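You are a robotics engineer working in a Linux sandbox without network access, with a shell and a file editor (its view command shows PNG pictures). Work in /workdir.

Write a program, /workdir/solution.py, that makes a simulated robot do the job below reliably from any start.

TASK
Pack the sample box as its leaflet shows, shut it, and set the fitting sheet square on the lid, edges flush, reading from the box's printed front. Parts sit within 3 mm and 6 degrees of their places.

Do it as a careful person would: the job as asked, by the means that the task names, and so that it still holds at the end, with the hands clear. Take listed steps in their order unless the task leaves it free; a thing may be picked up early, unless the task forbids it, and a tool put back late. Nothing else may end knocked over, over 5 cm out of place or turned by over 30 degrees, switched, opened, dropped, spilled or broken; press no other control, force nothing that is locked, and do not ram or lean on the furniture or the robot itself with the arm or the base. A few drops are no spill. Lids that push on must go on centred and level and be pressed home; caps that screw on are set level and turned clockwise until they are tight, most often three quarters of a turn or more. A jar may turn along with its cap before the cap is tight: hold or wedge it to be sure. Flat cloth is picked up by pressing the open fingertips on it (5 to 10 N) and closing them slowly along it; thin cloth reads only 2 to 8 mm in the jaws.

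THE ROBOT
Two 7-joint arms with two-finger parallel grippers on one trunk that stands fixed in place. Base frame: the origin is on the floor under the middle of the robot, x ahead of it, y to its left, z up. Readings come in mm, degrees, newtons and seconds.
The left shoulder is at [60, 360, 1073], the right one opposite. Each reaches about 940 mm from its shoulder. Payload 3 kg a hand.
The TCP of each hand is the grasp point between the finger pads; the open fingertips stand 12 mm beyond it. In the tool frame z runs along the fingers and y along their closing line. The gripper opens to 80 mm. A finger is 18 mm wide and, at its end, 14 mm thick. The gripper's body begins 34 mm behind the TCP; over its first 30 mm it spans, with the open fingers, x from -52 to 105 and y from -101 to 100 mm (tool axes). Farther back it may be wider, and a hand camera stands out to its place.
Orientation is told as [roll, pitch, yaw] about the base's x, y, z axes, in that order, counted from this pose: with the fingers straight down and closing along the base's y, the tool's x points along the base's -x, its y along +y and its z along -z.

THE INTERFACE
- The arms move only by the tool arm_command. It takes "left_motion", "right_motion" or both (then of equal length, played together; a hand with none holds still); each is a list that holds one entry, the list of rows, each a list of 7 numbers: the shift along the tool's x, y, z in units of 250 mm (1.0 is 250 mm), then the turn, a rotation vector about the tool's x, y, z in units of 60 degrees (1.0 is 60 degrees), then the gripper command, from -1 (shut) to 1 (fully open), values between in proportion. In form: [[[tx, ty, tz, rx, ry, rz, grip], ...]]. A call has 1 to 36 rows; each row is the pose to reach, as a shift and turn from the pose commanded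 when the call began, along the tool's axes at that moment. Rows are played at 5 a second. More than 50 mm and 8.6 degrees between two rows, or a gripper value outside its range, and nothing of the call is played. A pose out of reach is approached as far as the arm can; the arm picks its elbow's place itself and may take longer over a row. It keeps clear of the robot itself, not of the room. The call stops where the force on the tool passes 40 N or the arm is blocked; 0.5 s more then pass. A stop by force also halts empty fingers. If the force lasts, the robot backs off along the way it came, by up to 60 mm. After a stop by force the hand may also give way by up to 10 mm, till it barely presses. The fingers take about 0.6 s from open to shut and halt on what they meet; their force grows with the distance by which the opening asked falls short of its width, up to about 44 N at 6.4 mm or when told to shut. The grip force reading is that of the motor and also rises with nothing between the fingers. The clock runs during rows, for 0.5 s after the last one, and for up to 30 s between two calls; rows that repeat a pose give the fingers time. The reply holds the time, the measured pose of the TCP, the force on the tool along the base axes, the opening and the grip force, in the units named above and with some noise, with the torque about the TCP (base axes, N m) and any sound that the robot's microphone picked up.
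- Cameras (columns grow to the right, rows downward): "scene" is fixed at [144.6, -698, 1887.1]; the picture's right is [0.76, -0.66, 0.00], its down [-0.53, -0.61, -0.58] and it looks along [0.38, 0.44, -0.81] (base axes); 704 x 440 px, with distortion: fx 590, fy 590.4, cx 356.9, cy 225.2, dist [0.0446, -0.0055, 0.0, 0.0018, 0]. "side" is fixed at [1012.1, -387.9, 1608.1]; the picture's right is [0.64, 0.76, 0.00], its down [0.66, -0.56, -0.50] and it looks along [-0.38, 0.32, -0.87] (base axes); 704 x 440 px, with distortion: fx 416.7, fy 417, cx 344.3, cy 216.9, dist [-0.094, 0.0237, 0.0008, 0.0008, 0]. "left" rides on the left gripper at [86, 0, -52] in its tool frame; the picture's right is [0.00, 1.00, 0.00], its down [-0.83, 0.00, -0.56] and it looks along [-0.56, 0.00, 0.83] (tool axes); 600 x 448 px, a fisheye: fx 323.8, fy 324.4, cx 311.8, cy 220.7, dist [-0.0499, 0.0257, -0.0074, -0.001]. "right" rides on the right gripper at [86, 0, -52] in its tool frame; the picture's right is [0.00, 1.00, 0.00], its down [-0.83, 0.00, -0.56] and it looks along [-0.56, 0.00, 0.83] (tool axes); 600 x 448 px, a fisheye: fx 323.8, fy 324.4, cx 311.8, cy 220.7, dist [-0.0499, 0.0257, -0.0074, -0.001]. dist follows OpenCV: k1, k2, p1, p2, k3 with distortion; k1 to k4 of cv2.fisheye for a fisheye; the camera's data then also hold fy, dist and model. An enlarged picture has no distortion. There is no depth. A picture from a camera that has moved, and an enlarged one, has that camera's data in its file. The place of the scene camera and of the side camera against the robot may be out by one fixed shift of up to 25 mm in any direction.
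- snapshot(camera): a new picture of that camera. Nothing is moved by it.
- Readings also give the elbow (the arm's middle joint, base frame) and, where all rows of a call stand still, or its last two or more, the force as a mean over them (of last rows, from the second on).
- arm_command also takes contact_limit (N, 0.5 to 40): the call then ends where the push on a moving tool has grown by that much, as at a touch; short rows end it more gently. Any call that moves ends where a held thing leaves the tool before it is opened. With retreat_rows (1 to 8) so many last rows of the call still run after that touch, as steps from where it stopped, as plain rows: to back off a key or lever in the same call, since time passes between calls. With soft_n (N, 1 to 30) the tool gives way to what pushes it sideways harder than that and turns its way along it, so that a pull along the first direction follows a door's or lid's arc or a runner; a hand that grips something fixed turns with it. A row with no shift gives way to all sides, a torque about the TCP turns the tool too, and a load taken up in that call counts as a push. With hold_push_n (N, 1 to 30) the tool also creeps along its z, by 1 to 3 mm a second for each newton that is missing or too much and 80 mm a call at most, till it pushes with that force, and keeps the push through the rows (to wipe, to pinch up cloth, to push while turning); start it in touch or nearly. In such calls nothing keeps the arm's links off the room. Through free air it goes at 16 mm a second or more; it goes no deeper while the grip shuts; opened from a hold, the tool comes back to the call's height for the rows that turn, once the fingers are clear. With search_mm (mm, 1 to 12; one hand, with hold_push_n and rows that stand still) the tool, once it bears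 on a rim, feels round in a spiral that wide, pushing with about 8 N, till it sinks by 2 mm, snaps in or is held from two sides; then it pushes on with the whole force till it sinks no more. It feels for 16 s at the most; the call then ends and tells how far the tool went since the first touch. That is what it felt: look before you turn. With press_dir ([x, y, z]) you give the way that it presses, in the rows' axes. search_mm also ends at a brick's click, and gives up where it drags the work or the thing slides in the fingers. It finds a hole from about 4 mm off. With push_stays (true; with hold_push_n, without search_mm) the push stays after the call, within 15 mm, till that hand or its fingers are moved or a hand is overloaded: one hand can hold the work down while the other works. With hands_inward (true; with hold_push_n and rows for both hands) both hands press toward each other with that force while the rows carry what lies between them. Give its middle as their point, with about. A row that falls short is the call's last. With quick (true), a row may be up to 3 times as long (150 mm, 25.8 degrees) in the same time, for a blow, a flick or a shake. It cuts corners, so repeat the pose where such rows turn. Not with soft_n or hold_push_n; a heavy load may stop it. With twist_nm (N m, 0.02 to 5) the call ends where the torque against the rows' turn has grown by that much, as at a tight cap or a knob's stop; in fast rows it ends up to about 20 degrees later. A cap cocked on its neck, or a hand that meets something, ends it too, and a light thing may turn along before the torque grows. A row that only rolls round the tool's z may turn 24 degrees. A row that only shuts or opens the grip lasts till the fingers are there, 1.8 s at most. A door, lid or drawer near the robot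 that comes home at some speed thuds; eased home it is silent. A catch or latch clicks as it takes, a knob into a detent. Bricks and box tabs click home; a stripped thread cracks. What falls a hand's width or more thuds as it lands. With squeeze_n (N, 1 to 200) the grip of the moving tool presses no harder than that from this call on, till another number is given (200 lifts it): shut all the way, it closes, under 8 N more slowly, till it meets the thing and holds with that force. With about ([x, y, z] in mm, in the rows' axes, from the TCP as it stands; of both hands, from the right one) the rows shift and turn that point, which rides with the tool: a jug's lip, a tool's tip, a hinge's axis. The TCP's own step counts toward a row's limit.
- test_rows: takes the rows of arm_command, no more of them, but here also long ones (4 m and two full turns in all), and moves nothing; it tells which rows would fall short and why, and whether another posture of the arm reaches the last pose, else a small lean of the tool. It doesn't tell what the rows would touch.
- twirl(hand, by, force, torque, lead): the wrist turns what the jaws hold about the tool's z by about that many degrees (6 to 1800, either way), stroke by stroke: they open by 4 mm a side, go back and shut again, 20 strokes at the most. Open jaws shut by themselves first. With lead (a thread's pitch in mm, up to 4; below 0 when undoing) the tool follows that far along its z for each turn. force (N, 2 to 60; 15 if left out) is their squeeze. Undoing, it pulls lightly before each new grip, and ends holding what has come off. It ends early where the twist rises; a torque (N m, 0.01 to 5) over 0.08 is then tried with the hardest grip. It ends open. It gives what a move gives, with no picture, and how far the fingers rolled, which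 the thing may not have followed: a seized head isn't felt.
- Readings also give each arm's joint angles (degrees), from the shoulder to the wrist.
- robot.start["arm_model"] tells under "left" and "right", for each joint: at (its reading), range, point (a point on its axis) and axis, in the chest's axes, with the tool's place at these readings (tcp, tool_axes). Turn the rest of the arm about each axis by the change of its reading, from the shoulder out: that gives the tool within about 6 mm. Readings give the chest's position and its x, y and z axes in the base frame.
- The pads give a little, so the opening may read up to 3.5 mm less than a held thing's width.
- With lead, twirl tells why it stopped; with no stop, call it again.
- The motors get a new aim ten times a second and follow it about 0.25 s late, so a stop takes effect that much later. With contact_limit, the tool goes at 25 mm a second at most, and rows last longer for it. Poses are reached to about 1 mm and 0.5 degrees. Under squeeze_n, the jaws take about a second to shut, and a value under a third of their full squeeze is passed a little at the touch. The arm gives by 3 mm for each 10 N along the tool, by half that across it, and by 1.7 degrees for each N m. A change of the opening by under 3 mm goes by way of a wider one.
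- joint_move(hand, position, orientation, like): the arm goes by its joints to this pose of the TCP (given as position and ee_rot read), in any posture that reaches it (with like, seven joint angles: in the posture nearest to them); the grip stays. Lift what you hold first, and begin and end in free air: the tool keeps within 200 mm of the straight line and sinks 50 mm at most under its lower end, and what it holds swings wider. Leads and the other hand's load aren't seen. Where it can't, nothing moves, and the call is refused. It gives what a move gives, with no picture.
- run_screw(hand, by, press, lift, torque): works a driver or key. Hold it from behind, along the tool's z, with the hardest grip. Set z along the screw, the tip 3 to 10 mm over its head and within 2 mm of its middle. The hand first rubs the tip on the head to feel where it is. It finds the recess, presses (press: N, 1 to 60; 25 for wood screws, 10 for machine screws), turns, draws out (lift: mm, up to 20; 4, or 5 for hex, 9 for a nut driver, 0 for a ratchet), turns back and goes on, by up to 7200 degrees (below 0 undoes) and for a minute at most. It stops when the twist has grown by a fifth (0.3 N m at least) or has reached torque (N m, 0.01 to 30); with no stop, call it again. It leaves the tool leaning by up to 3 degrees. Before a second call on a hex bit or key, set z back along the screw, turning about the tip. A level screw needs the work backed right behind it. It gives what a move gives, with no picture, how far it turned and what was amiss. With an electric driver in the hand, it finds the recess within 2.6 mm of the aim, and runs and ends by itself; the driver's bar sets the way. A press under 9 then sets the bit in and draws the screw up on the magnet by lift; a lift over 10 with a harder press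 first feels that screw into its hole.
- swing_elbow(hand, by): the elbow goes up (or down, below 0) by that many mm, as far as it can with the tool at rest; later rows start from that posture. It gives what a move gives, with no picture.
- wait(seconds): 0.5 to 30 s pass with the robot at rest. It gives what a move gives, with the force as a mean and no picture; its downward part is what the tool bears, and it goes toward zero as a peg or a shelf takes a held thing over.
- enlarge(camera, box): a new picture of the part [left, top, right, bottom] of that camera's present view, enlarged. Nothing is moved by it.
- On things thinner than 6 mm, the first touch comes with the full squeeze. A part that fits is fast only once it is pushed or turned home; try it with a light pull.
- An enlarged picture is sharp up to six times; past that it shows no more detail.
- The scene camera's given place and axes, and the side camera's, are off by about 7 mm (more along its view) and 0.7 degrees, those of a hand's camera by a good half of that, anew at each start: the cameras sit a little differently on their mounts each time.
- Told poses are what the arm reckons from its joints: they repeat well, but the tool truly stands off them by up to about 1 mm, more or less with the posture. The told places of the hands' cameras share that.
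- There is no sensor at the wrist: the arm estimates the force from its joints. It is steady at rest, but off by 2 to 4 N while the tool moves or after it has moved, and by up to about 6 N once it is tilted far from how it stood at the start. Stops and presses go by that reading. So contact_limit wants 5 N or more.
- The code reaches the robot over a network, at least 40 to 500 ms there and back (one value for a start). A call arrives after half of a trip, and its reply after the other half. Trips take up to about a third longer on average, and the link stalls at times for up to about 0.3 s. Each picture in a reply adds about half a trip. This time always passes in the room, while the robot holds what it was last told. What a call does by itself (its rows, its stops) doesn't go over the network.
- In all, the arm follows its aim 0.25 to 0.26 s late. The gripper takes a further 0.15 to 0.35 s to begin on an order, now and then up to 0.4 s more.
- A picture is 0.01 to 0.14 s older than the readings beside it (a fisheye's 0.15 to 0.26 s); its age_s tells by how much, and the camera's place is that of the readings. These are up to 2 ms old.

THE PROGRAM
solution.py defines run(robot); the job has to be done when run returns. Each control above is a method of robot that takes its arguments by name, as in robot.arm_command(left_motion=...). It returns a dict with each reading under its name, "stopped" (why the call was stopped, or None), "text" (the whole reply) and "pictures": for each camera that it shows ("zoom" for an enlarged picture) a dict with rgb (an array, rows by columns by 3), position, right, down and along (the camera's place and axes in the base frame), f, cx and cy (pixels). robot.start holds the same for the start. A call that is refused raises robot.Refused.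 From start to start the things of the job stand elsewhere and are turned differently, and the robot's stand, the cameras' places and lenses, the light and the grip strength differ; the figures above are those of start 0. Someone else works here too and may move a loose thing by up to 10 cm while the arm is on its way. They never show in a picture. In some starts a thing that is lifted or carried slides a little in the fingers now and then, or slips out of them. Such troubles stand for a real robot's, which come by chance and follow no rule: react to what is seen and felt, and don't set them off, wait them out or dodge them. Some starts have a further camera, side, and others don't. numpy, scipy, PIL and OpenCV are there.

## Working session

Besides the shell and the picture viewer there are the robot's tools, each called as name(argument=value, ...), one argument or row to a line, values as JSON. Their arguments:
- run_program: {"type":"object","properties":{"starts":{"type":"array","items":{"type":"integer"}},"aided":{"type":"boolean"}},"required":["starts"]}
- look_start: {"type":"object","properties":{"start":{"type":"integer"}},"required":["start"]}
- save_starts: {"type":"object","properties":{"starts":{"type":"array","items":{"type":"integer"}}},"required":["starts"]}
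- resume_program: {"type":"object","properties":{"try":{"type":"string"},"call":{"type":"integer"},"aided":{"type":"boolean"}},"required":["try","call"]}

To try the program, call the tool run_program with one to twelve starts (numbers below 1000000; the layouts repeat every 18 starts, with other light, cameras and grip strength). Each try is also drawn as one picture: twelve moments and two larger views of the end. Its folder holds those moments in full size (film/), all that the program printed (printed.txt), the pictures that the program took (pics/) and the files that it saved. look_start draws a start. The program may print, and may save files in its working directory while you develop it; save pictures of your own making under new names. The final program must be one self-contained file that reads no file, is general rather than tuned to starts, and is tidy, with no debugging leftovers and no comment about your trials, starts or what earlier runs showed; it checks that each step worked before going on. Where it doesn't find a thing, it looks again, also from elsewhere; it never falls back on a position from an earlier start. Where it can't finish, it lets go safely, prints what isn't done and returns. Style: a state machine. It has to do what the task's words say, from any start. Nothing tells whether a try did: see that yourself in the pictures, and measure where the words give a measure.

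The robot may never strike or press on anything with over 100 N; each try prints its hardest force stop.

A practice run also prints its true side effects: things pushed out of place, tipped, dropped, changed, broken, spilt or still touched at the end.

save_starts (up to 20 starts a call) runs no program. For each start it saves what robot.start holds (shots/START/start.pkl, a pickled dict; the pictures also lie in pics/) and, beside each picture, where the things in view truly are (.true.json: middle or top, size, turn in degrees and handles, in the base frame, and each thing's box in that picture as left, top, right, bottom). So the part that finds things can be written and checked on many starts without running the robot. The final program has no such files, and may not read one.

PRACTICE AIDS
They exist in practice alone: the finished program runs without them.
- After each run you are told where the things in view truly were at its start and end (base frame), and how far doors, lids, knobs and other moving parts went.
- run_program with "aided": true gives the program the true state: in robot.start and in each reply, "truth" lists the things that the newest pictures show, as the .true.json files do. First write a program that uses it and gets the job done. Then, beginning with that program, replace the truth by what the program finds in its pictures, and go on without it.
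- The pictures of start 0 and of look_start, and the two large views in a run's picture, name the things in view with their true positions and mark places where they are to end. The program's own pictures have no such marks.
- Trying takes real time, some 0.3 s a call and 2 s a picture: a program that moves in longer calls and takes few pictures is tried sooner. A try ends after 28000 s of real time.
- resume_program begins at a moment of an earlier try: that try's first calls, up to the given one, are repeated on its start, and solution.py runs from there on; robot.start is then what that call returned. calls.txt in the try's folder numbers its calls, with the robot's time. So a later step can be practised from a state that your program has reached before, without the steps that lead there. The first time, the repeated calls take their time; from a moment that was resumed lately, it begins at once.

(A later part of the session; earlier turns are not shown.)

```bash
cd /workdir; cat src/60_job.py
```

```text
# ---------------------------------------------------------------- the job

# Views: the camera's x, y and height, the tool's yaw, and the slant of the line of sight.
FIRST_VIEWS = ((430, -130, 450, 0, 22), (470, 60, 470, 0, 25), (470, -300, 470, 0, 25))
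PART_VIEWS = ((-70, -280, 330, 10, 10), (50, -330, 330, 90, 20), (180, -250, 350, 160, 0), (110, -80, 340, 195, 8))
SLANTED_BOX_VIEW, BOX_VIEW, FRONT_VIEW = (0, 20, 330, -45, 22), (-60, -20, 350, 0, 15), (-170, 0, 320, 0, 35)
CLOSE_BOX_VIEW, SHEET_VIEW = (-40, 0, 250, 0, 10), (-150, 185, 260, -50, 36)
LID_VIEWS = {"right": (140, -210, 340, 100, 25), "left": (10, 130, 340, 10, 12)}
BEHIND_VIEWS = ((190, -190, 340, 110, 25), (210, -50, 360, 150, 0))
LEFT_VIEWS = ((-80, 10, 330, 10, 12), (-90, 230, 330, 0, 12), (20, 300, 330, -90, 18), (130, 170, 340, -175, 5))

PECKS = 0.0, 0.0, -1.0, 1.0, -1.8, 1.8

# Scooping: the sheet's tilt, the fingers' slope and their opening, from under the edge to the grip.
SCOOP = ((2, 40, 80), (6, 33, 70), (10, 26, 56), (14, 20, 40), (18, 19, 20), (20, 20, 8), (20, 20, 0))
UNSCOOP = ((17, 17, 8), (13, 20, 40), (10, 26, 66), (8.5, 36, 80))
SCOOP_SLOPE, SCOOP_INSET, PAD_BACK = 42.0, 8.0, 8.0
SCOOP_POSTURE = [40.0, 8.0, -28.0, 137.0, -116.0, 18.0, 46.0]
SHEET_RUN_ON = 18.0


def scoop_pose(sheet, pivot, skew, sheet_tilt, slope, opening):
    """The tool with its lower pad under the end of a sheet that tilts about a line at this x.

    A skewed hand takes the sheet near its corner, which would otherwise touch the palm.
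    """
    arm = pivot + SHEET_LENGTH / 2 - SCOOP_INSET
    touch = shift(pivot - arm * cos(sheet_tilt), -1.3 * skew, arm * sin(sheet_tilt) - SHEET_THICKNESS)
    slant = turn(y=sheet_tilt) @ turn(z=skew) @ turn(y=slope - sheet_tilt - 90)
    return sheet @ touch @ slant @ tool_pose((0, 0, 0), -90) @ shift(0, opening / 2, PAD_BACK)


class Job:
    """The state machine. Each state is a method that returns the next one."""

    def __init__(self, robot):
        self.robot = robot
        self.scene = Scene()
        self.right, self.left = (Arm(robot, name) for name in HANDS)
        self.planners = {arm: Planner(self.scene, arm) for arm in (self.right, self.left)}
        self.arm = self.right
        self.attempts = Counter()
        self.part = self.hold = self.span = None
        self.sheet_hold = None
        self.holding_lid = self.sheet_set = False

    @property
    def planner(self):
        return self.planners[self.arm]

    def run(self):
        state = self.survey
        try:
            while state:
                state = state()
        except (Trouble, self.robot.Refused) as trouble:
            print("Stopped:", trouble)
            self.let_go()
        for arm in (self.right, self.left):
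            self.park(arm)
        self.report()

    def attempt(self, what, limit):
        self.attempts[what] += 1
        if self.attempts[what] > limit:
            raise Trouble(f"could not {what}")

    def report(self):
        left_over = [f"pack the {part.name}" for part in PARTS if part not in self.scene.packed]
        left_over += ["shut the lid"] * bool(self.scene.lid) + ["set the sheet on the lid"] * (not self.sheet_set)
        print("Not done: " + ", ".join(left_over) if left_over else "Done.")

    # Moving about and looking

    def soar(self, arm, goal, jaws):
        """Rises above everything and goes to a pose that is as high."""
        rise = CRUISE - arm.pose[2, 3]
        if rise > 30:
            arm.move(shift(z=rise) @ arm.pose)
        return arm.move(goal, jaws=jaws)

    def park(self, arm):
        goal = arm.viewpoint(np.array([330, 400 * arm.side, TABLE + 420]), 0, tilt(arm.mount))
        for _ in range(2):
            if gap(arm.pose, goal)[0] > 30:
                self.soar(arm, goal, arm.jaws)
        return gap(arm.pose, goal)[0] < 100

    def make_room(self, arm):
        """Only one arm at a time moves over the bench."""
        if not self.holding_lid and not self.park(self.left if arm is self.right else self.right):
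            raise Trouble("one arm is in the way of the other")

    def fly(self, arm, goal):
        self.make_room(arm)
        return self.soar(arm, goal, FULL_OPENING)

    def travel(self, arm, goal, jaws=None, load=()):
        self.make_room(arm)
        opening = arm.opening if jaws is None else max(jaws, arm.opening)
        return arm.move(*self.planners[arm].route(goal, opening, load), jaws=jaws, step=25.0 if load else 40.0)

    def look(self, arm):
        """Takes a picture and brings the scene up to date with it."""
        view = arm.picture()
        if arm is self.arm and self.hold is not None:
            view.blinds.append((arm.pose @ self.hold, self.part.half + 2))
        view.shows_box = self.scene.take_in(view)
        if self.scene.ground:
            self.scene.review(view)
        return view

    def look_from(self, arm, spot, frame=None):
        frame = self.scene.box if frame is None else frame
        self.fly(arm, arm.viewpoint(carry(frame, spot[:3]), heading(frame) + spot[3], spot[4]))
        return self.look(arm)

    def find_box(self):
        for spot in FIRST_VIEWS:
            view = self.look_from(self.right, spot, shift(z=TABLE))
            if view.shows_box:
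                return view
        raise Trouble("the box is not to be seen")

    def take_stock(self, views):
        """Looks for every part that is unaccounted for, and maps the ground."""
        for part in self.missing():
            self.scene.find_part(part, views)
        for view in views:
            self.scene.map_ground(view)

    def missing(self):
        return [part for part in PARTS if part not in self.scene.packed and part not in self.scene.loose]

    def measure_lid(self, arm):
        for spot in (LID_VIEWS[arm.name], FRONT_VIEW):
            angle = self.scene.lid_angle(self.look_from(arm, spot))
            if angle is not None:
                self.scene.lid = 0.0 if angle < 2.0 else LID_OPEN if angle > LID_OPEN - 10 else angle
                return self.scene.lid
        raise Trouble("the lid is not to be seen")

    def find_sheet(self, views):
        """Looks for the sheet on its rest, on the shut lid and on the bench."""
        heights = [REST_SIZE[2]] + [LID_TOP] * (not self.scene.lid) + [0.0]
        self.scene.sheet = None
        if not any(self.scene.find_sheet(views, height + SHEET_THICKNESS) for height in heights):
            return False
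        if self.sheet_lies_at(REST_SIZE[2]):
            self.scene.rest = self.scene.sheet @ shift(z=-SHEET_THICKNESS - REST_SIZE[2] / 2)
        return True

    def sheet_lies_at(self, height):
        return abs(self.scene.sheet[2, 3] - TABLE - height) < 6

    # States: taking stock

    def survey(self):
        views = [self.find_box()] + [self.look_from(self.right, spot) for spot in (SLANTED_BOX_VIEW, *PART_VIEWS)]
        left_views = [self.look_from(self.left, spot) for spot in LEFT_VIEWS]
        for fixture in FIXTURES:
            self.scene.find_fixture(fixture, views + left_views)
        self.find_sheet(left_views)
        self.take_stock(views + left_views)
        return self.choose

    def tactic(self, part, lid):
        """The state, arm and part with which to get at this part, with the lid at this angle, or None."""
        planners = [planner for arm, planner in self.planners.items() if arm is self.right or lid == LID_OPEN]
        for planner in planners:
            if planner.best_grasp(part, lid=lid):
                return self.pick, planner.arm, part
        near = [other for other, pose in self.scene.loose.items()
                if other is not part and gap(pose, self.scene.loose[part])[0] < 130]
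        for planner, other in product(planners, near):
            if planner.best_grasp(other, lid=lid) and planner.best_grasp(part, [other], lid):
                return self.pick, planner.arm, other
        return next(((self.drag, planner.arm, part) for planner in planners if planner.dragging(part, lid)), None)

    def choose(self):
        """Decides which part to take up next and how, and whether the lid has to make way for it."""
        scene = self.scene
        waiting = [part for part in PARTS if part not in scene.packed]
        if not waiting:
            return self.inspect
        for planner in self.planners.values():
            planner.verdicts.clear()
        if self.holding_lid:
            tactics = (self.tactic(part, LID_AJAR) for part in waiting if part in scene.loose and not self.tactic(part, LID_OPEN))
            state, self.arm, self.part = next(filter(None, tactics), (self.open_lid, self.right, None))
            return state
        self.part = waiting[0]
        if self.part in scene.loose:
            tactic = self.tactic(self.part, LID_OPEN)
            if tactic:
                state, self.arm, self.part = tactic
                return state
            if self.tactic(self.part, LID_AJAR):
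                return self.hold_lid
            del scene.loose[self.part]
        return self.search

    def search(self):
        """Looks over the bench again; a part that is nowhere on it lies under the lid."""
        self.attempt(f"find the {self.part.name} where a hand can take it", 5)
        views = []
        for spot in (*PART_VIEWS, BOX_VIEW):
            views.append(self.look_from(self.right, spot))
            if self.scene.find_part(self.part, views[-1:]):
                break
        self.take_stock(views)
        return self.choose if self.part in self.scene.loose or self.holding_lid else self.hold_lid

    # States: the lid

    def take_lid(self):
        """Takes the lid's side edge loosely between the left fingers; tells whether that worked."""
        arm, scene = self.left, self.scene
        self.look_from(arm, LID_VIEWS["left"])
        box, (pose, opening) = scene.box, cage(scene.box, scene.lid)
        if self.travel(arm, shift(*40 * box[:3, 1]) @ pose, opening + 30):
            self.look(arm)
            self.holding_lid = gap(box, scene.box)[0] < 5 and arm.move(pose, step=15.0, contact_limit=8) and arm.grip(opening)
            if not self.holding_lid:
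                self.leave_lid()
        return self.holding_lid

    def lead_lid(self, to):
        scene = self.scene
        poses, openings = zip(*(cage(scene.box, angle) for angle in np.linspace(scene.lid, to, int(abs(to - scene.lid) / 4) + 2)))
        self.left.play(poses, openings)
        scene.lid = to
        scene.doubt_box(2.0)

    def leave_lid(self):
        arm = self.left
        arm.move(shift(*40 * self.scene.box[:3, 1]) @ arm.pose, step=10.0)
        arm.move(shift(z=90) @ arm.pose)
        self.holding_lid = False

    def lay_lid_back(self):
        self.park(self.right)
        self.lead_lid(LID_OPEN - 2)
        self.left.grip(self.left.jaws + 25)
        self.leave_lid()
        self.scene.lid = LID_OPEN

    def hold_lid(self):
        """Holds the lid ajar with the left hand, so that the right one gets at what lay under it."""
        self.attempt("get at what lies under the lid", 5)
        if self.take_lid():
            self.lead_lid(LID_AJAR)
            self.take_stock([self.look_from(self.right, spot) for spot in BEHIND_VIEWS])
        return self.choose

    def open_lid(self):
        self.attempt("open the lid again", 7)
        if self.holding_lid or self.take_lid():
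            self.lay_lid_back()
        if not self.measure_lid(self.left):
            raise Trouble("the lid fell shut")
        return self.choose if self.scene.lid == LID_OPEN else self.open_lid

    def shut_lid(self):
        self.attempt("shut the lid", 3)
        if self.take_lid():
            self.lead_lid(LID_AJAR)
            self.leave_lid()
            self.scene.lid = 0.0
        return self.shut_lid if self.measure_lid(self.left) > LID_AJAR else self.press_lid

    def press_lid(self):
        """Presses the lid home near its front edge."""
        arm, scene = self.left, self.scene
        self.attempt("press the lid home", 3)
        home = scene.box @ tool_pose((25 - BOX_DEPTH / 2, 0, LID_TOP + TIP))
        if self.travel(arm, shift(z=15 + BOX_DEPTH * sin(scene.lid)) @ home, 0.0):
            arm.move(shift(z=-6) @ home, step=3.0, contact_limit=12)
            arm.move(shift(z=40) @ home, step=15.0)
        return self.press_lid if self.measure_lid(arm) else self.locate_sheet

    # States: the parts

    def pick(self):
        arm, part, scene = self.arm, self.part, self.scene
        self.attempt(f"pick up the {part.name}", 10)
        arm.raise_elbow()
        for _ in range(3):
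            planned = scene.loose[part]
            grasp = next((grasp for grasp in self.planner.grasps(part, planned, self.planner.room([part]))
                          if arm.can_follow([grasp.stand_off, grasp.tool])), None)
            if grasp is None or not self.travel(arm, grasp.stand_off, grasp.jaws):
                del scene.loose[part]
                break
            view = self.look(arm)
            if part not in scene.loose:
                break
            moved = scene.loose[part] @ inverse(planned)
            tool = view.aim(moved @ grasp.tool)
            if gap(tool, grasp.tool)[0] < 3 and self.planner.clearance(self.planner.room([part]), tool, grasp.jaws) > 1:
                return self.close_on(grasp, tool)
        return self.choose

    def drag(self):
        """Slides a part out of a tight corner under the fingertips."""
        arm, part, scene = self.arm, self.part, self.scene
        self.attempt(f"slide the {part.name} out", 5)
        planned, (tool, slide) = scene.loose[part], self.planner.dragging(part)
        if self.travel(arm, shift(z=STAND_OFF) @ tool, 0.0):
            self.look(arm)
            if part in scene.loose and gap(planned, scene.loose[part])[0] < 4:
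                self.slide(arm, tool, slide, 9.0)
                scene.loose[part] = slide @ planned
                arm.grip(FULL_OPENING / 2)
                self.look(arm)
        return self.choose

    def slide(self, arm, tool, motion, force):
        """Sets the fingertips on a thing at this pose, moves them while they press, and lifts them off."""
        arm.move(shift(z=8) @ tool, step=20.0)
        arm.move(shift(z=-2) @ tool, step=1.5, contact_limit=5)
        press = {"hold_push_n": force, "press_dir": (-arm.pose[2, :3]).tolist()}
        arm.play([arm.pose] * 3, **press)
        arm.move(motion @ arm.pose, step=3.0, swing=1.0, **press)
        arm.move(shift(z=12) @ arm.pose, step=5.0)
        arm.move(shift(z=STAND_OFF - 12) @ arm.pose, step=25.0)

    def close_on(self, grasp, tool):
        arm, part = self.arm, self.part
        away = shift(*STAND_OFF * grasp.out) @ tool
        arm.move(shift(*25 * grasp.out) @ tool, step=15.0)
        if arm.move(tool, step=5.0, contact_limit=9):
            arm.settle(tool)
            arm.grip(0.0, squeeze_n=part.squeeze)
            if abs(arm.opening - grasp.span + 1) < 3.5:
                del self.scene.loose[part]
                self.hold, self.span = grasp.hold, grasp.span
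                arm.move(shift(*-20 * grasp.out) @ away, step=8.0)
                return self.carry
            arm.grip(grasp.jaws)
        else:
            self.planner.blocked.append(tool)
        arm.move(away, step=15.0)
        self.look(arm)
        return self.choose

    def load(self):
        return [(self.hold, self.part.half)]

    def check_hold(self):
        """Looks at the part in the fingers; returns the picture, or None if it does not show how the part is held."""
        if not self.holding():
            return None
        view = self.look(self.arm)
        view.blinds.pop()
        hold = self.scene.fit_held(self.part, self.hold, view)
        if hold is None:
            self.arm.rest()
            return None
        self.hold = hold
        return view

    def holding(self):
        return self.arm.opening > min(self.part.size) / 2

    def carry(self):
        """Decides whether the part goes into the box now or is set down first."""
        seen = self.check_hold()
        if not self.holding():
            return self.dropped
        due = next(part for part in PARTS if part not in self.scene.packed)
        ready = seen and self.part is due and self.scene.lid == LID_OPEN
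        return self.pack if ready and self.planner.packing(self.part, self.hold, self.span) is not None else self.set_aside

    def set_aside(self):
        """Sets the part down on the bench, turning it toward upright if it has tumbled."""
        arm, part, planned = self.arm, self.part, self.hold
        self.attempt(f"set the {part.name} down", 10)
        arm.raise_elbow()
        parking = self.planner.parking(part, planned, self.span)
        if parking is None:
            raise Trouble(f"there is no room to set the {part.name} down")
        spot, pose = parking
        arrived = self.travel(arm, shift(*-20 * spot.out) @ spot.stand_off, load=self.load())
        self.check_hold()
        if not self.holding():
            return self.dropped
        distance, angle = gap(planned, self.hold)
        if not arrived or distance > 3 or angle > 3:
            return self.set_aside
        arm.move(shift(z=-0.5) @ spot.tool @ planned @ inverse(self.hold), step=5.0, contact_limit=7)
        self.release(spot.jaws, spot.out)
        self.scene.loose[part] = pose
        self.look(arm)
        return self.choose

    def release(self, jaws, out):
        arm = self.arm
        arm.grip(jaws)
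        self.hold = None
        arm.move(shift(*15 * out) @ arm.pose, step=5.0)
        arm.move(shift(*(STAND_OFF - 15) * out) @ arm.pose, step=20.0)

    def pack(self):
        """Brings the part over its pocket and down to the foam, steering by pictures that show both."""
        arm, part, scene = self.arm, self.part, self.scene
        self.attempt(f"get the {part.name} into its pocket", 6)
        view = None
        for height in (BOX_HEIGHT + 14, FOAM_TOP + 6):
            aim = self.planner.packing(part, self.hold, self.span)
            if aim is None:
                return self.withdraw
            goal = scene.box @ shift(z=height + part.half[2] - aim[2, 3]) @ aim @ inverse(self.hold)
            arrived = self.lower(view.aim(goal)) if view else self.travel(arm, goal, load=self.load())
            view = self.check_hold()
            if view and not arrived:
                self.planner.blocked.append(scene.box @ aim @ inverse(self.hold))
            if not (arrived and view and view.shows_box):
                return self.withdraw
        return self.insert(view)

    def insert(self, view):
        """Sinks the part in its pocket; where it meets the rim, it is tried a little to either side."""
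        arm, part, scene = self.arm, self.part, self.scene
        for aside in PECKS:
            aim = self.planner.packing(part, self.hold, self.span)
            if aim is None or not view.shows_box:
                break
            self.lower(view.aim(scene.box @ aim @ inverse(self.hold) @ shift(x=aside)))
            view = self.check_hold()
            if view is None:
                break
            off = inverse(aim) @ inverse(scene.box) @ view.true_tool @ self.hold
            if view.shows_box and np.abs(off[:2, 3]).max() < 2.2 and off[2, 3] < 1.5 and tilt(off) < 2.5:
                self.release(self.span + RELEASE_SWING - 2, UP)
                scene.doubt_box(3.0 if part.shape == "rail" else 0.7)
                return self.check_pocket
            arm.move(shift(z=max(FOAM_TOP + 4 + part.half[2] - aim[2, 3] - off[2, 3], 3)) @ arm.pose, step=5.0)
        return self.withdraw

    def lower(self, goal):
        """Gets in line above the goal, then comes down on it by touch."""
        arm = self.arm
        above = shift(z=max(arm.pose[2, 3] - goal[2, 3], 0)) @ goal
        return arm.move(above, step=10.0, swing=3.0) and arm.move(goal, step=4.0, contact_limit=7)

    def withdraw(self):
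        """Lifts the part out of the box for another go."""
        arm = self.arm
        if not self.holding():
            return self.dropped
        bottom = (arm.pose @ self.hold)[2, 3] - self.part.half[2]
        arm.move(shift(z=max(TABLE + BOX_HEIGHT + 30 - bottom, 20)) @ arm.pose, step=10.0)
        return self.carry

    def seated(self, part, view):
        """Whether the part lies in its pocket; where the picture leaves a doubt, a second one is taken from above it."""
        scene = self.scene
        scene.packed[part] = part.seat()
        pose, seated = scene.fit_in_box(part, view)
        if not seated:
            pose, seated = scene.fit_in_box(part, self.look_from(self.right, (part.pocket[0] - 50, part.pocket[1] / 2, 240, 0, 15)))
        del scene.packed[part]
        if seated:
            scene.packed[part] = inverse(scene.box) @ pose
        elif pose is not None:
            scene.loose[part] = pose
        return seated

    def check_pocket(self):
        self.scene.packed[self.part] = self.part.seat()
        if self.seated(self.part, self.look(self.arm)):
            print(f"Packed the {self.part.name}.")
        return self.choose

    def inspect(self):
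        """A last look at every part in the box before the lid hides them."""
        self.attempt("get every part to lie in its pocket", 4)
        view = self.look_from(self.right, CLOSE_BOX_VIEW)
        return self.shut_lid if all(self.seated(part, view) for part in PARTS) else self.choose

    def dropped(self):
        print(f"The {self.part.name} slipped out of the fingers.")
        self.hold = None
        self.arm.move(shift(z=60) @ self.arm.pose, step=20.0)
        return self.search

    # States: the sheet

    def locate_sheet(self):
        self.attempt("find the sheet", 6)
        views = []
        for spot in LEFT_VIEWS:
            views.append(self.look_from(self.left, spot))
            if len(views) > 1 and self.find_sheet(views):
                return self.square_sheet if self.sheet_lies_at(LID_TOP) else self.scoop_sheet
        return self.locate_sheet

    def scoop_sheet(self):
        """Gets the lower finger under the end of the sheet that overhangs its rest, and lifts it into the grip."""
        arm, scene = self.left, self.scene
        self.attempt("pick up the sheet", 4)
        if not self.sheet_lies_at(REST_SIZE[2]):
            raise Trouble("the sheet lies flat on the bench")
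        end = turn(z=0 if scene.sheet[0, 0] > 0 else 180)

        def pose(*stage):
            return scoop_pose(scene.sheet @ end, REST_SIZE[0] / 2, *stage)

        def before(back):
            return shift(*(scene.sheet @ end)[:3, :3] @ [-back, 0, -2.5]) @ pose(skew, 0, SCOOP_SLOPE, FULL_OPENING)

        skew = next((skew for skew in range(0, 30, 3) if arm.bend(pose(skew, *SCOOP[-1])) > 30), 30)
        self.fly(arm, shift(z=170) @ before(35))
        arm.take_posture(shift(z=150) @ before(35), SCOOP_POSTURE)
        if not (arm.move(shift(z=30) @ before(35), step=20.0) and arm.move(before(35), step=5.0, contact_limit=9)):
            return self.locate_sheet
        sheet = scene.fit_sheet(scene.sheet, [self.look(arm)], 2.0)
        if sheet is None:
            return self.locate_sheet
        scene.sheet = sheet
        arm.settle(before(30))
        arm.move(before(0), step=6.0, contact_limit=9)
        for stage in SCOOP:
            arm.move(pose(skew, *stage), jaws=stage[2], step=5.0, swing=3.0)
        arm.grip(0.0, squeeze_n=200)
        self.sheet_hold = end, skew
        scene.sheet = None
        return self.lay_sheet

    def lay_sheet(self):
        """Brings the sheet round over the lid, rests its far end there and lowers the near one."""
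        arm, scene = self.left, self.scene
        end, skew = self.sheet_hold
        place = scene.sheet_place @ end @ shift(-SHEET_RUN_ON)

        def pose(*stage):
            return scoop_pose(place, SHEET_LENGTH / 2, skew, *stage)

        landing = pose(UNSCOOP[0][0], UNSCOOP[0][1], 0)
        lifted = shift(z=70) @ arm.pose
        steep = [shift(*at[:2, 3], TABLE + 285) @ turn(*40 * unit(np.cross(UP, at[:3, 2]))) @ turn_of(at) for at in (lifted, landing)]
        steep = [shift(*50 * at[:3, 2] * [1, 1, 0]) @ at for at in steep]
        arrived = arm.move(lifted, step=15.0) and arm.move(*steep, shift(z=40) @ landing, step=25.0, swing=5.0)
        if arrived and arm.move(shift(z=1) @ landing, step=8.0):
            for stage in UNSCOOP:
                arm.move(pose(*stage), jaws=stage[2], step=5.0, swing=3.0)
            arm.move(shift(*-36 * place[:3, 0]) @ arm.pose, step=3.0)
        self.sheet_hold = None
        arm.move(shift(z=100) @ arm.pose, step=25.0)
        return self.locate_sheet

    def square_sheet(self):
        """Slides the sheet with the fingertips until its edges are flush with the lid's."""
        arm, scene = self.left, self.scene
        self.attempt("square the sheet", 9)
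        view = self.look_from(arm, SHEET_VIEW)
        scene.sheet = scene.fit_sheet(scene.sheet, [view], 4.0)
        if scene.sheet is None or not view.shows_box:
            return self.locate_sheet
        error = inverse(scene.sheet_place) @ scene.sheet
        off = np.linalg.norm(error[:2, 3]) + SHEET_LENGTH / 2 * abs(np.radians(heading(error)))
        if off < (1.2 if self.attempts["square the sheet"] < 5 else 2.4):
            self.sheet_set = True
            return None
        press = shift(*(scene.sheet[:2, 3] + scene.box[:2, 3]) / 2, scene.sheet_place[2, 3] + TIP) @ turn_of(scene.box) @ FINGERS_DOWN
        correction = scene.sheet_place @ inverse(shift(z=scene.sheet_place[2, 3] - scene.sheet[2, 3]) @ scene.sheet)
        self.slide(arm, view.aim(press), correction, 6.0)
        scene.sheet = scene.sheet_place
        scene.doubt_box(0.7)
        return self.square_sheet

    def let_go(self):
        """Puts down whatever a hand still holds."""
        if self.hold is not None:
            arm = self.arm
            arm.move(shift(z=TABLE - (arm.pose @ self.hold)[2, 3]) @ arm.pose, step=5.0, contact_limit=7)
            self.release(self.span + RELEASE_SWING, UP)
        if self.holding_lid:
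            self.lay_lid_back()


def run(robot):
    Job(robot).run()
```

run_program(
  starts=[1,5,9,11,13,16],
  aided=true,
)

```text
start 1: the program ran to its end; ended at 477 s after 308 calls; force stops 0; side effects: none; picture: runs/027_start1/film.png
truly, at the start (base frame, mm): white sample box middle [684.0, 89.0, 759.0], turned -100.0 degrees; sample rail middle [829.0, -166.0, 740.0], turned 175.0 degrees; large show block middle [767.0, -83.0, 743.0], turned 97.0 degrees; medium show block middle [537.0, -218.0, 741.0], turned -39.0 degrees; small show block middle [673.0, -137.0, 740.0], turned 61.0 degrees; yellow grease pot middle [536.0, -56.0, 744.0], turned 30.0 degrees; white cap pot middle [843.0, -217.0, 743.0], turned 149.0 degrees; orange seal pack middle [620.0, -106.0, 742.0], turned -91.0 degrees; fitting sheet middle [708.0, 332.0, 765.0], turned 11.0 degrees; blue camera head middle [622.0, -288.0, 779.0], turned -90.0 degrees; sheet rest middle [708.0, 332.0, 747.0], turned -73.0 degrees; green magnet head middle [684.0, -288.0, 781.0], turned -90.0 degrees; red probe head middle [746.0, -288.0, 775.0], turned -90.0 degrees; tool block middle [715.0, -288.0, 763.0], turned -90.0 degrees; dock post middle [695.0, -378.0, 775.0], turned -94.0 degrees; sample box lid middle [828.0, 64.0, 827.0], turned to 150.0 degrees (shut 0.0, open 150.0)
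truly, at the end (base frame, mm): white sample box middle [687.0, 88.0, 759.0], turned -100.0 degrees; sample rail middle [735.0, 79.0, 764.0], turned -100.0 degrees; large show block middle [697.0, 144.0, 767.0], turned 80.0 degrees; medium show block middle [686.0, 75.0, 765.0], turned 80.0 degrees; small show block middle [675.0, 17.0, 764.0], turned 80.0 degrees; yellow grease pot middle [652.0, 157.0, 768.0], turned 119.0 degrees; white cap pot middle [630.0, 35.0, 767.0], turned -151.0 degrees; orange seal pack middle [639.0, 96.0, 766.0], turned 80.0 degrees; fitting sheet middle [688.0, 88.0, 791.0], turned -100.0 degrees; blue camera head middle [622.0, -288.0, 779.0], turned -90.0 degrees; green magnet head middle [684.0, -288.0, 781.0], turned -90.0 degrees; dock post middle [695.0, -378.0, 775.0], turned -94.0 degrees; dock beam middle [610.0, -598.0, 747.0], turned -90.0 degrees
truly, parts that move: sample box lid turns from 0 (shut) to 150 (open) degrees: 150 at the start, -0 to 150 on the way, -0 at the end
Done.

start 5: the program ran to its end; ended at 291 s after 127 calls; force stops 0; side effects: none; picture: runs/027_start5/film.png
truly, at the start (base frame, mm): white sample box middle [594.0, -115.0, 759.0], turned -87.0 degrees; sample rail middle [746.0, -264.0, 740.0], turned -101.0 degrees; large show block middle [523.0, -403.0, 743.0], turned 91.0 degrees; medium show block middle [656.0, -305.0, 741.0], turned -19.0 degrees; small show block middle [835.0, -162.0, 740.0], turned -90.0 degrees; yellow grease pot middle [839.0, -401.0, 744.0], turned 160.0 degrees; white cap pot middle [513.0, -329.0, 743.0], turned 43.0 degrees; orange seal pack middle [586.0, -296.0, 742.0], turned -74.0 degrees; fitting sheet middle [617.0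, 108.0, 765.0], turned -5.0 degrees; blue camera head middle [572.0, -488.0, 779.0], turned -90.0 degrees; sheet rest middle [617.0, 108.0, 747.0], turned -89.0 degrees; sample box lid middle [740.0, -108.0, 827.0], turned to 150.0 degrees (shut 0.0, open 150.0); green magnet head middle [634.0, -488.0, 781.0], turned -90.0 degrees; tool block middle [665.0, -488.0, 763.0], turned -90.0 degrees; red probe head middle [696.0, -488.0, 775.0], turned -90.0 degrees; dock post middle [645.0, -578.0, 775.0], turned -94.0 degrees
truly, at the end (base frame, mm): white sample box middle [598.0, -115.0, 759.0], turned -89.0 degrees; sample rail middle [645.0, -113.0, 764.0], turned -88.0 degrees; large show block middle [523.0, -403.0, 743.0], turned 91.0 degrees; medium show block middle [656.0, -305.0, 741.0], turned -19.0 degrees; small show block middle [851.0, -103.0, 740.0], turned -90.0 degrees; yellow grease pot middle [839.0, -401.0, 744.0], turned 160.0 degrees; white cap pot middle [513.0, -329.0, 743.0], turned 43.0 degrees; orange seal pack middle [586.0, -296.0, 742.0], turned -74.0 degrees; fitting sheet middle [617.0, 108.0, 765.0], turned -5.0 degrees; blue camera head middle [572.0, -488.0, 779.0], turned -90.0 degrees; green magnet head middle [634.0, -488.0, 781.0], turned -90.0 degrees; red probe head middle [696.0, -488.0, 775.0], turned -90.0 degrees; tool block middle [665.0, -488.0, 763.0], turned -90.0 degrees; green block pack middle [585.0, 586.0, 748.0], turned -4.0 degrees; dock post middle [645.0, -578.0, 775.0], turned -94.0 degrees
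truly, parts that move: sample box lid turns from 0 (shut) to 150 (open) degrees: 150 at the start, 20.6 to 150 on the way, 150 at the end
Stopped: could not find the small block where a hand can take it | Not done: pack the small block, pack the medium block, pack the large block, pack the white pot, pack the oran

start 9: the program ran to its end; ended at 707 s after 390 calls; force stops 0; side effects: none; picture: runs/027_start9/film.png
truly, at the start (base frame, mm): white sample box middle [566.0, 49.0, 759.0], turned -98.0 degrees; sample rail middle [793.0, -226.0, 740.0], turned 123.0 degrees; large show block middle [582.0, -233.0, 743.0], turned -129.0 degrees; medium show block middle [498.0, -234.0, 741.0], turned -157.0 degrees; small show block middle [770.0, -46.0, 740.0], turned -33.0 degrees; yellow grease pot middle [685.0, -278.0, 744.0], turned 114.0 degrees; white cap pot middle [487.0, -102.0, 743.0], turned 99.0 degrees; orange seal pack middle [643.0, -114.0, 742.0], turned -64.0 degrees; fitting sheet middle [680.0, 290.0, 765.0], turned 17.0 degrees; green magnet head middle [634.0, -338.0, 781.0], turned -90.0 degrees; red probe head middle [696.0, -338.0, 775.0], turned -90.0 degrees; blue camera head middle [572.0, -338.0, 779.0], turned -90.0 degrees; sheet rest middle [680.0, 290.0, 747.0], turned -67.0 degrees; sample box lid middle [710.0, 29.0, 827.0], turned to 150.0 degrees (shut 0.0, open 150.0); yellow nozzle head middle [758.0, -338.0, 776.0], turned -90.0 degrees; tool block middle [665.0, -338.0, 763.0], turned -90.0 degrees
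truly, at the end (base frame, mm): white sample box middle [569.0, 48.0, 759.0], turned -99.0 degrees; sample rail middle [614.0, 40.0, 764.0], turned 81.0 degrees; large show block middle [578.0, 105.0, 767.0], turned -99.0 degrees; medium show block middle [566.0, 34.0, 765.0], turned -99.0 degrees; small show block middle [558.0, -23.0, 764.0], turned -99.0 degrees; yellow grease pot middle [531.0, 116.0, 768.0], turned -7.0 degrees; white cap pot middle [512.0, -7.0, 767.0], turned -171.0 degrees; orange seal pack middle [521.0, 55.0, 766.0], turned 81.0 degrees; fitting sheet middle [570.0, 47.0, 791.0], turned -99.0 degrees; blue camera head middle [572.0, -338.0, 779.0], turned -90.0 degrees; green magnet head middle [634.0, -338.0, 781.0], turned -90.0 degrees; dock post middle [645.0, -428.0, 775.0], turned -94.0 degrees; red probe head middle [696.0, -338.0, 775.0], turned -90.0 degrees; tool block middle [665.0, -338.0, 763.0], turned -90.0 degrees
truly, parts that move: sample box lid turns from 0 (shut) to 150 (open) degrees: 150 at the start, -0 to 150 on the way, -0 at the end
The medium block slipped out of the fingers. | The orange pack slipped out of the fingers. | Done.

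start 11: the program ran to its end; ended at 539 s after 331 calls; force stops 0; side effects: none; picture: runs/027_start11/film.png
truly, at the start (base frame, mm): white sample box middle [680.0, -100.0, 759.0], turned -90.0 degrees; sample rail middle [887.0, -326.0, 740.0], turned 106.0 degrees; large show block middle [844.0, -188.0, 743.0], turned 173.0 degrees; medium show block middle [589.0, -347.0, 741.0], turned 142.0 degrees; small show block middle [637.0, -421.0, 740.0], turned -40.0 degrees; yellow grease pot middle [747.0, -336.0, 744.0], turned -125.0 degrees; white cap pot middle [602.0, -282.0, 743.0], turned -22.0 degrees; orange seal pack middle [697.0, -260.0, 742.0], turned -13.0 degrees; fitting sheet middle [750.0, 128.0, 765.0], turned -17.0 degrees; blue camera head middle [672.0, -488.0, 779.0], turned -90.0 degrees; sheet rest middle [750.0, 128.0, 747.0], turned -101.0 degrees; sample box lid middle [825.0, -100.0, 827.0], turned to 150.0 degrees (shut 0.0, open 150.0); green magnet head middle [734.0, -488.0, 781.0], turned -90.0 degrees
truly, at the end (base frame, mm): white sample box middle [682.0, -101.0, 759.0], turned -90.0 degrees; sample rail middle [727.0, -101.0, 764.0], turned 89.0 degrees; large show block middle [683.0, -43.0, 767.0], turned 90.0 degrees; medium show block middle [682.0, -113.0, 765.0], turned -90.0 degrees; small show block middle [682.0, -172.0, 764.0], turned 90.0 degrees; yellow grease pot middle [747.0, -336.0, 744.0], turned -125.0 degrees; white cap pot middle [634.0, -163.0, 767.0], turned 98.0 degrees; orange seal pack middle [634.0, -101.0, 766.0], turned 90.0 degrees; fitting sheet middle [750.0, 128.0, 765.0], turned -17.0 degrees; blue camera head middle [672.0, -488.0, 779.0], turned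 -90.0 degrees; green magnet head middle [734.0, -488.0, 781.0], turned -90.0 degrees
truly, parts that move: sample box lid turns from 0 (shut) to 150 (open) degrees: 150 at the start, 20.5 to 150 on the way, 150 at the end
Stopped: could not get the orange pack into its pocket | Not done: pack the orange pack, pack the yellow pot, shut the lid, set the sheet on the lid

start 13: the program ran to its end; ended at 690 s after 403 calls; force stops 0; side effects: none; picture: runs/027_start13/film.png
truly, at the start (base frame, mm): white sample box middle [607.0, 49.0, 759.0], turned -90.0 degrees; sample rail middle [881.0, -265.0, 740.0], turned 42.0 degrees; large show block middle [484.0, -164.0, 743.0], turned 172.0 degrees; medium show block middle [588.0, -228.0, 741.0], turned 165.0 degrees; small show block middle [608.0, -138.0, 740.0], turned -72.0 degrees; yellow grease pot middle [755.0, -25.0, 744.0], turned -23.0 degrees; white cap pot middle [775.0, -192.0, 743.0], turned -119.0 degrees; orange seal pack middle [488.0, -4.0, 742.0], turned -60.0 degrees; fitting sheet middle [705.0, 288.0, 765.0], turned 10.0 degrees; blue camera head middle [572.0, -338.0, 779.0], turned -90.0 degrees; green magnet head middle [634.0, -338.0, 781.0], turned -90.0 degrees; red probe head middle [696.0, -338.0, 775.0], turned -90.0 degrees; sample box lid middle [753.0, 49.0, 827.0], turned to 150.0 degrees (shut 0.0, open 150.0); tool block middle [665.0, -338.0, 763.0], turned -90.0 degrees; sheet rest middle [705.0, 288.0, 747.0], turned -74.0 degrees; yellow nozzle head middle [758.0, -338.0, 776.0], turned -90.0 degrees
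truly, at the end (base frame, mm): white sample box middle [611.0, 48.0, 759.0], turned -91.0 degrees; sample rail middle [656.0, 48.0, 764.0], turned 88.0 degrees; large show block middle [611.0, 107.0, 767.0], turned -90.0 degrees; medium show block middle [611.0, 34.0, 765.0], turned -91.0 degrees; small show block middle [610.0, -24.0, 764.0], turned -91.0 degrees; yellow grease pot middle [565.0, 110.0, 768.0], turned 82.0 degrees; white cap pot middle [563.0, -13.0, 767.0], turned 1.0 degrees; orange seal pack middle [562.0, 48.0, 766.0], turned 89.0 degrees; fitting sheet middle [612.0, 48.0, 791.0], turned -90.0 degrees; blue camera head middle [572.0, -338.0, 779.0], turned -90.0 degrees; green magnet head middle [634.0, -338.0, 781.0], turned -90.0 degrees; dock post middle [645.0, -428.0, 775.0], turned -94.0 degrees; red probe head middle [696.0, -338.0, 775.0], turned -90.0 degrees; tool block middle [665.0, -338.0, 763.0], turned -90.0 degrees
truly, parts that move: sample box lid turns from 0 (shut) to 150 (open) degrees: 150 at the start, -0 to 150 on the way, -0 at the end
Done.

start 16: the program ran to its end; ended at 582 s after 348 calls; force stops 0; side effects: none; picture: runs/027_start16/film.png
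truly, at the start (base frame, mm): white sample box middle [628.0, 15.0, 759.0], turned -96.0 degrees; sample rail middle [800.0, -107.0, 740.0], turned 42.0 degrees; large show block middle [482.0, -113.0, 743.0], turned -72.0 degrees; medium show block middle [507.0, -232.0, 741.0], turned 86.0 degrees; small show block middle [639.0, -166.0, 740.0], turned 56.0 degrees; yellow grease pot middle [651.0, -301.0, 744.0], turned -163.0 degrees; white cap pot middle [813.0, -264.0, 743.0], turned 27.0 degrees; orange seal pack middle [561.0, -198.0, 742.0], turned -105.0 degrees; fitting sheet middle [680.0, 250.0, 765.0], turned -11.0 degrees; sheet rest middle [680.0, 250.0, 747.0], turned -95.0 degrees; blue camera head middle [572.0, -388.0, 779.0], turned -90.0 degrees; green magnet head middle [634.0, -388.0, 781.0], turned -90.0 degrees; sample box lid middle [773.0, 0.0, 827.0], turned to 150.0 degrees (shut 0.0, open 150.0); red probe head middle [696.0, -388.0, 775.0], turned -90.0 degrees; tool block middle [665.0, -388.0, 763.0], turned -90.0 degrees; dock post middle [645.0, -478.0, 775.0], turned -94.0 degrees
truly, at the end (base frame, mm): white sample box middle [632.0, 14.0, 759.0], turned -96.0 degrees; sample rail middle [678.0, 9.0, 764.0], turned 84.0 degrees; large show block middle [638.0, 72.0, 767.0], turned -96.0 degrees; medium show block middle [630.0, 2.0, 765.0], turned 84.0 degrees; small show block middle [624.0, -57.0, 764.0], turned 84.0 degrees; yellow grease pot middle [591.0, 81.0, 768.0], turned -59.0 degrees; white cap pot middle [578.0, -42.0, 767.0], turned 162.0 degrees; orange seal pack middle [583.0, 19.0, 766.0], turned -97.0 degrees; fitting sheet middle [632.0, 14.0, 791.0], turned -96.0 degrees; blue camera head middle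 [572.0, -388.0, 779.0], turned -90.0 degrees; green magnet head middle [634.0, -388.0, 781.0], turned -90.0 degrees; dock post middle [645.0, -478.0, 775.0], turned -94.0 degrees; red probe head middle [696.0, -388.0, 775.0], turned -90.0 degrees; tool block middle [665.0, -388.0, 763.0], turned -90.0 degrees
truly, parts that move: sample box lid turns from 0 (shut) to 150 (open) degrees: 150 at the start, -0 to 150 on the way, -0 at the end
Done.
```

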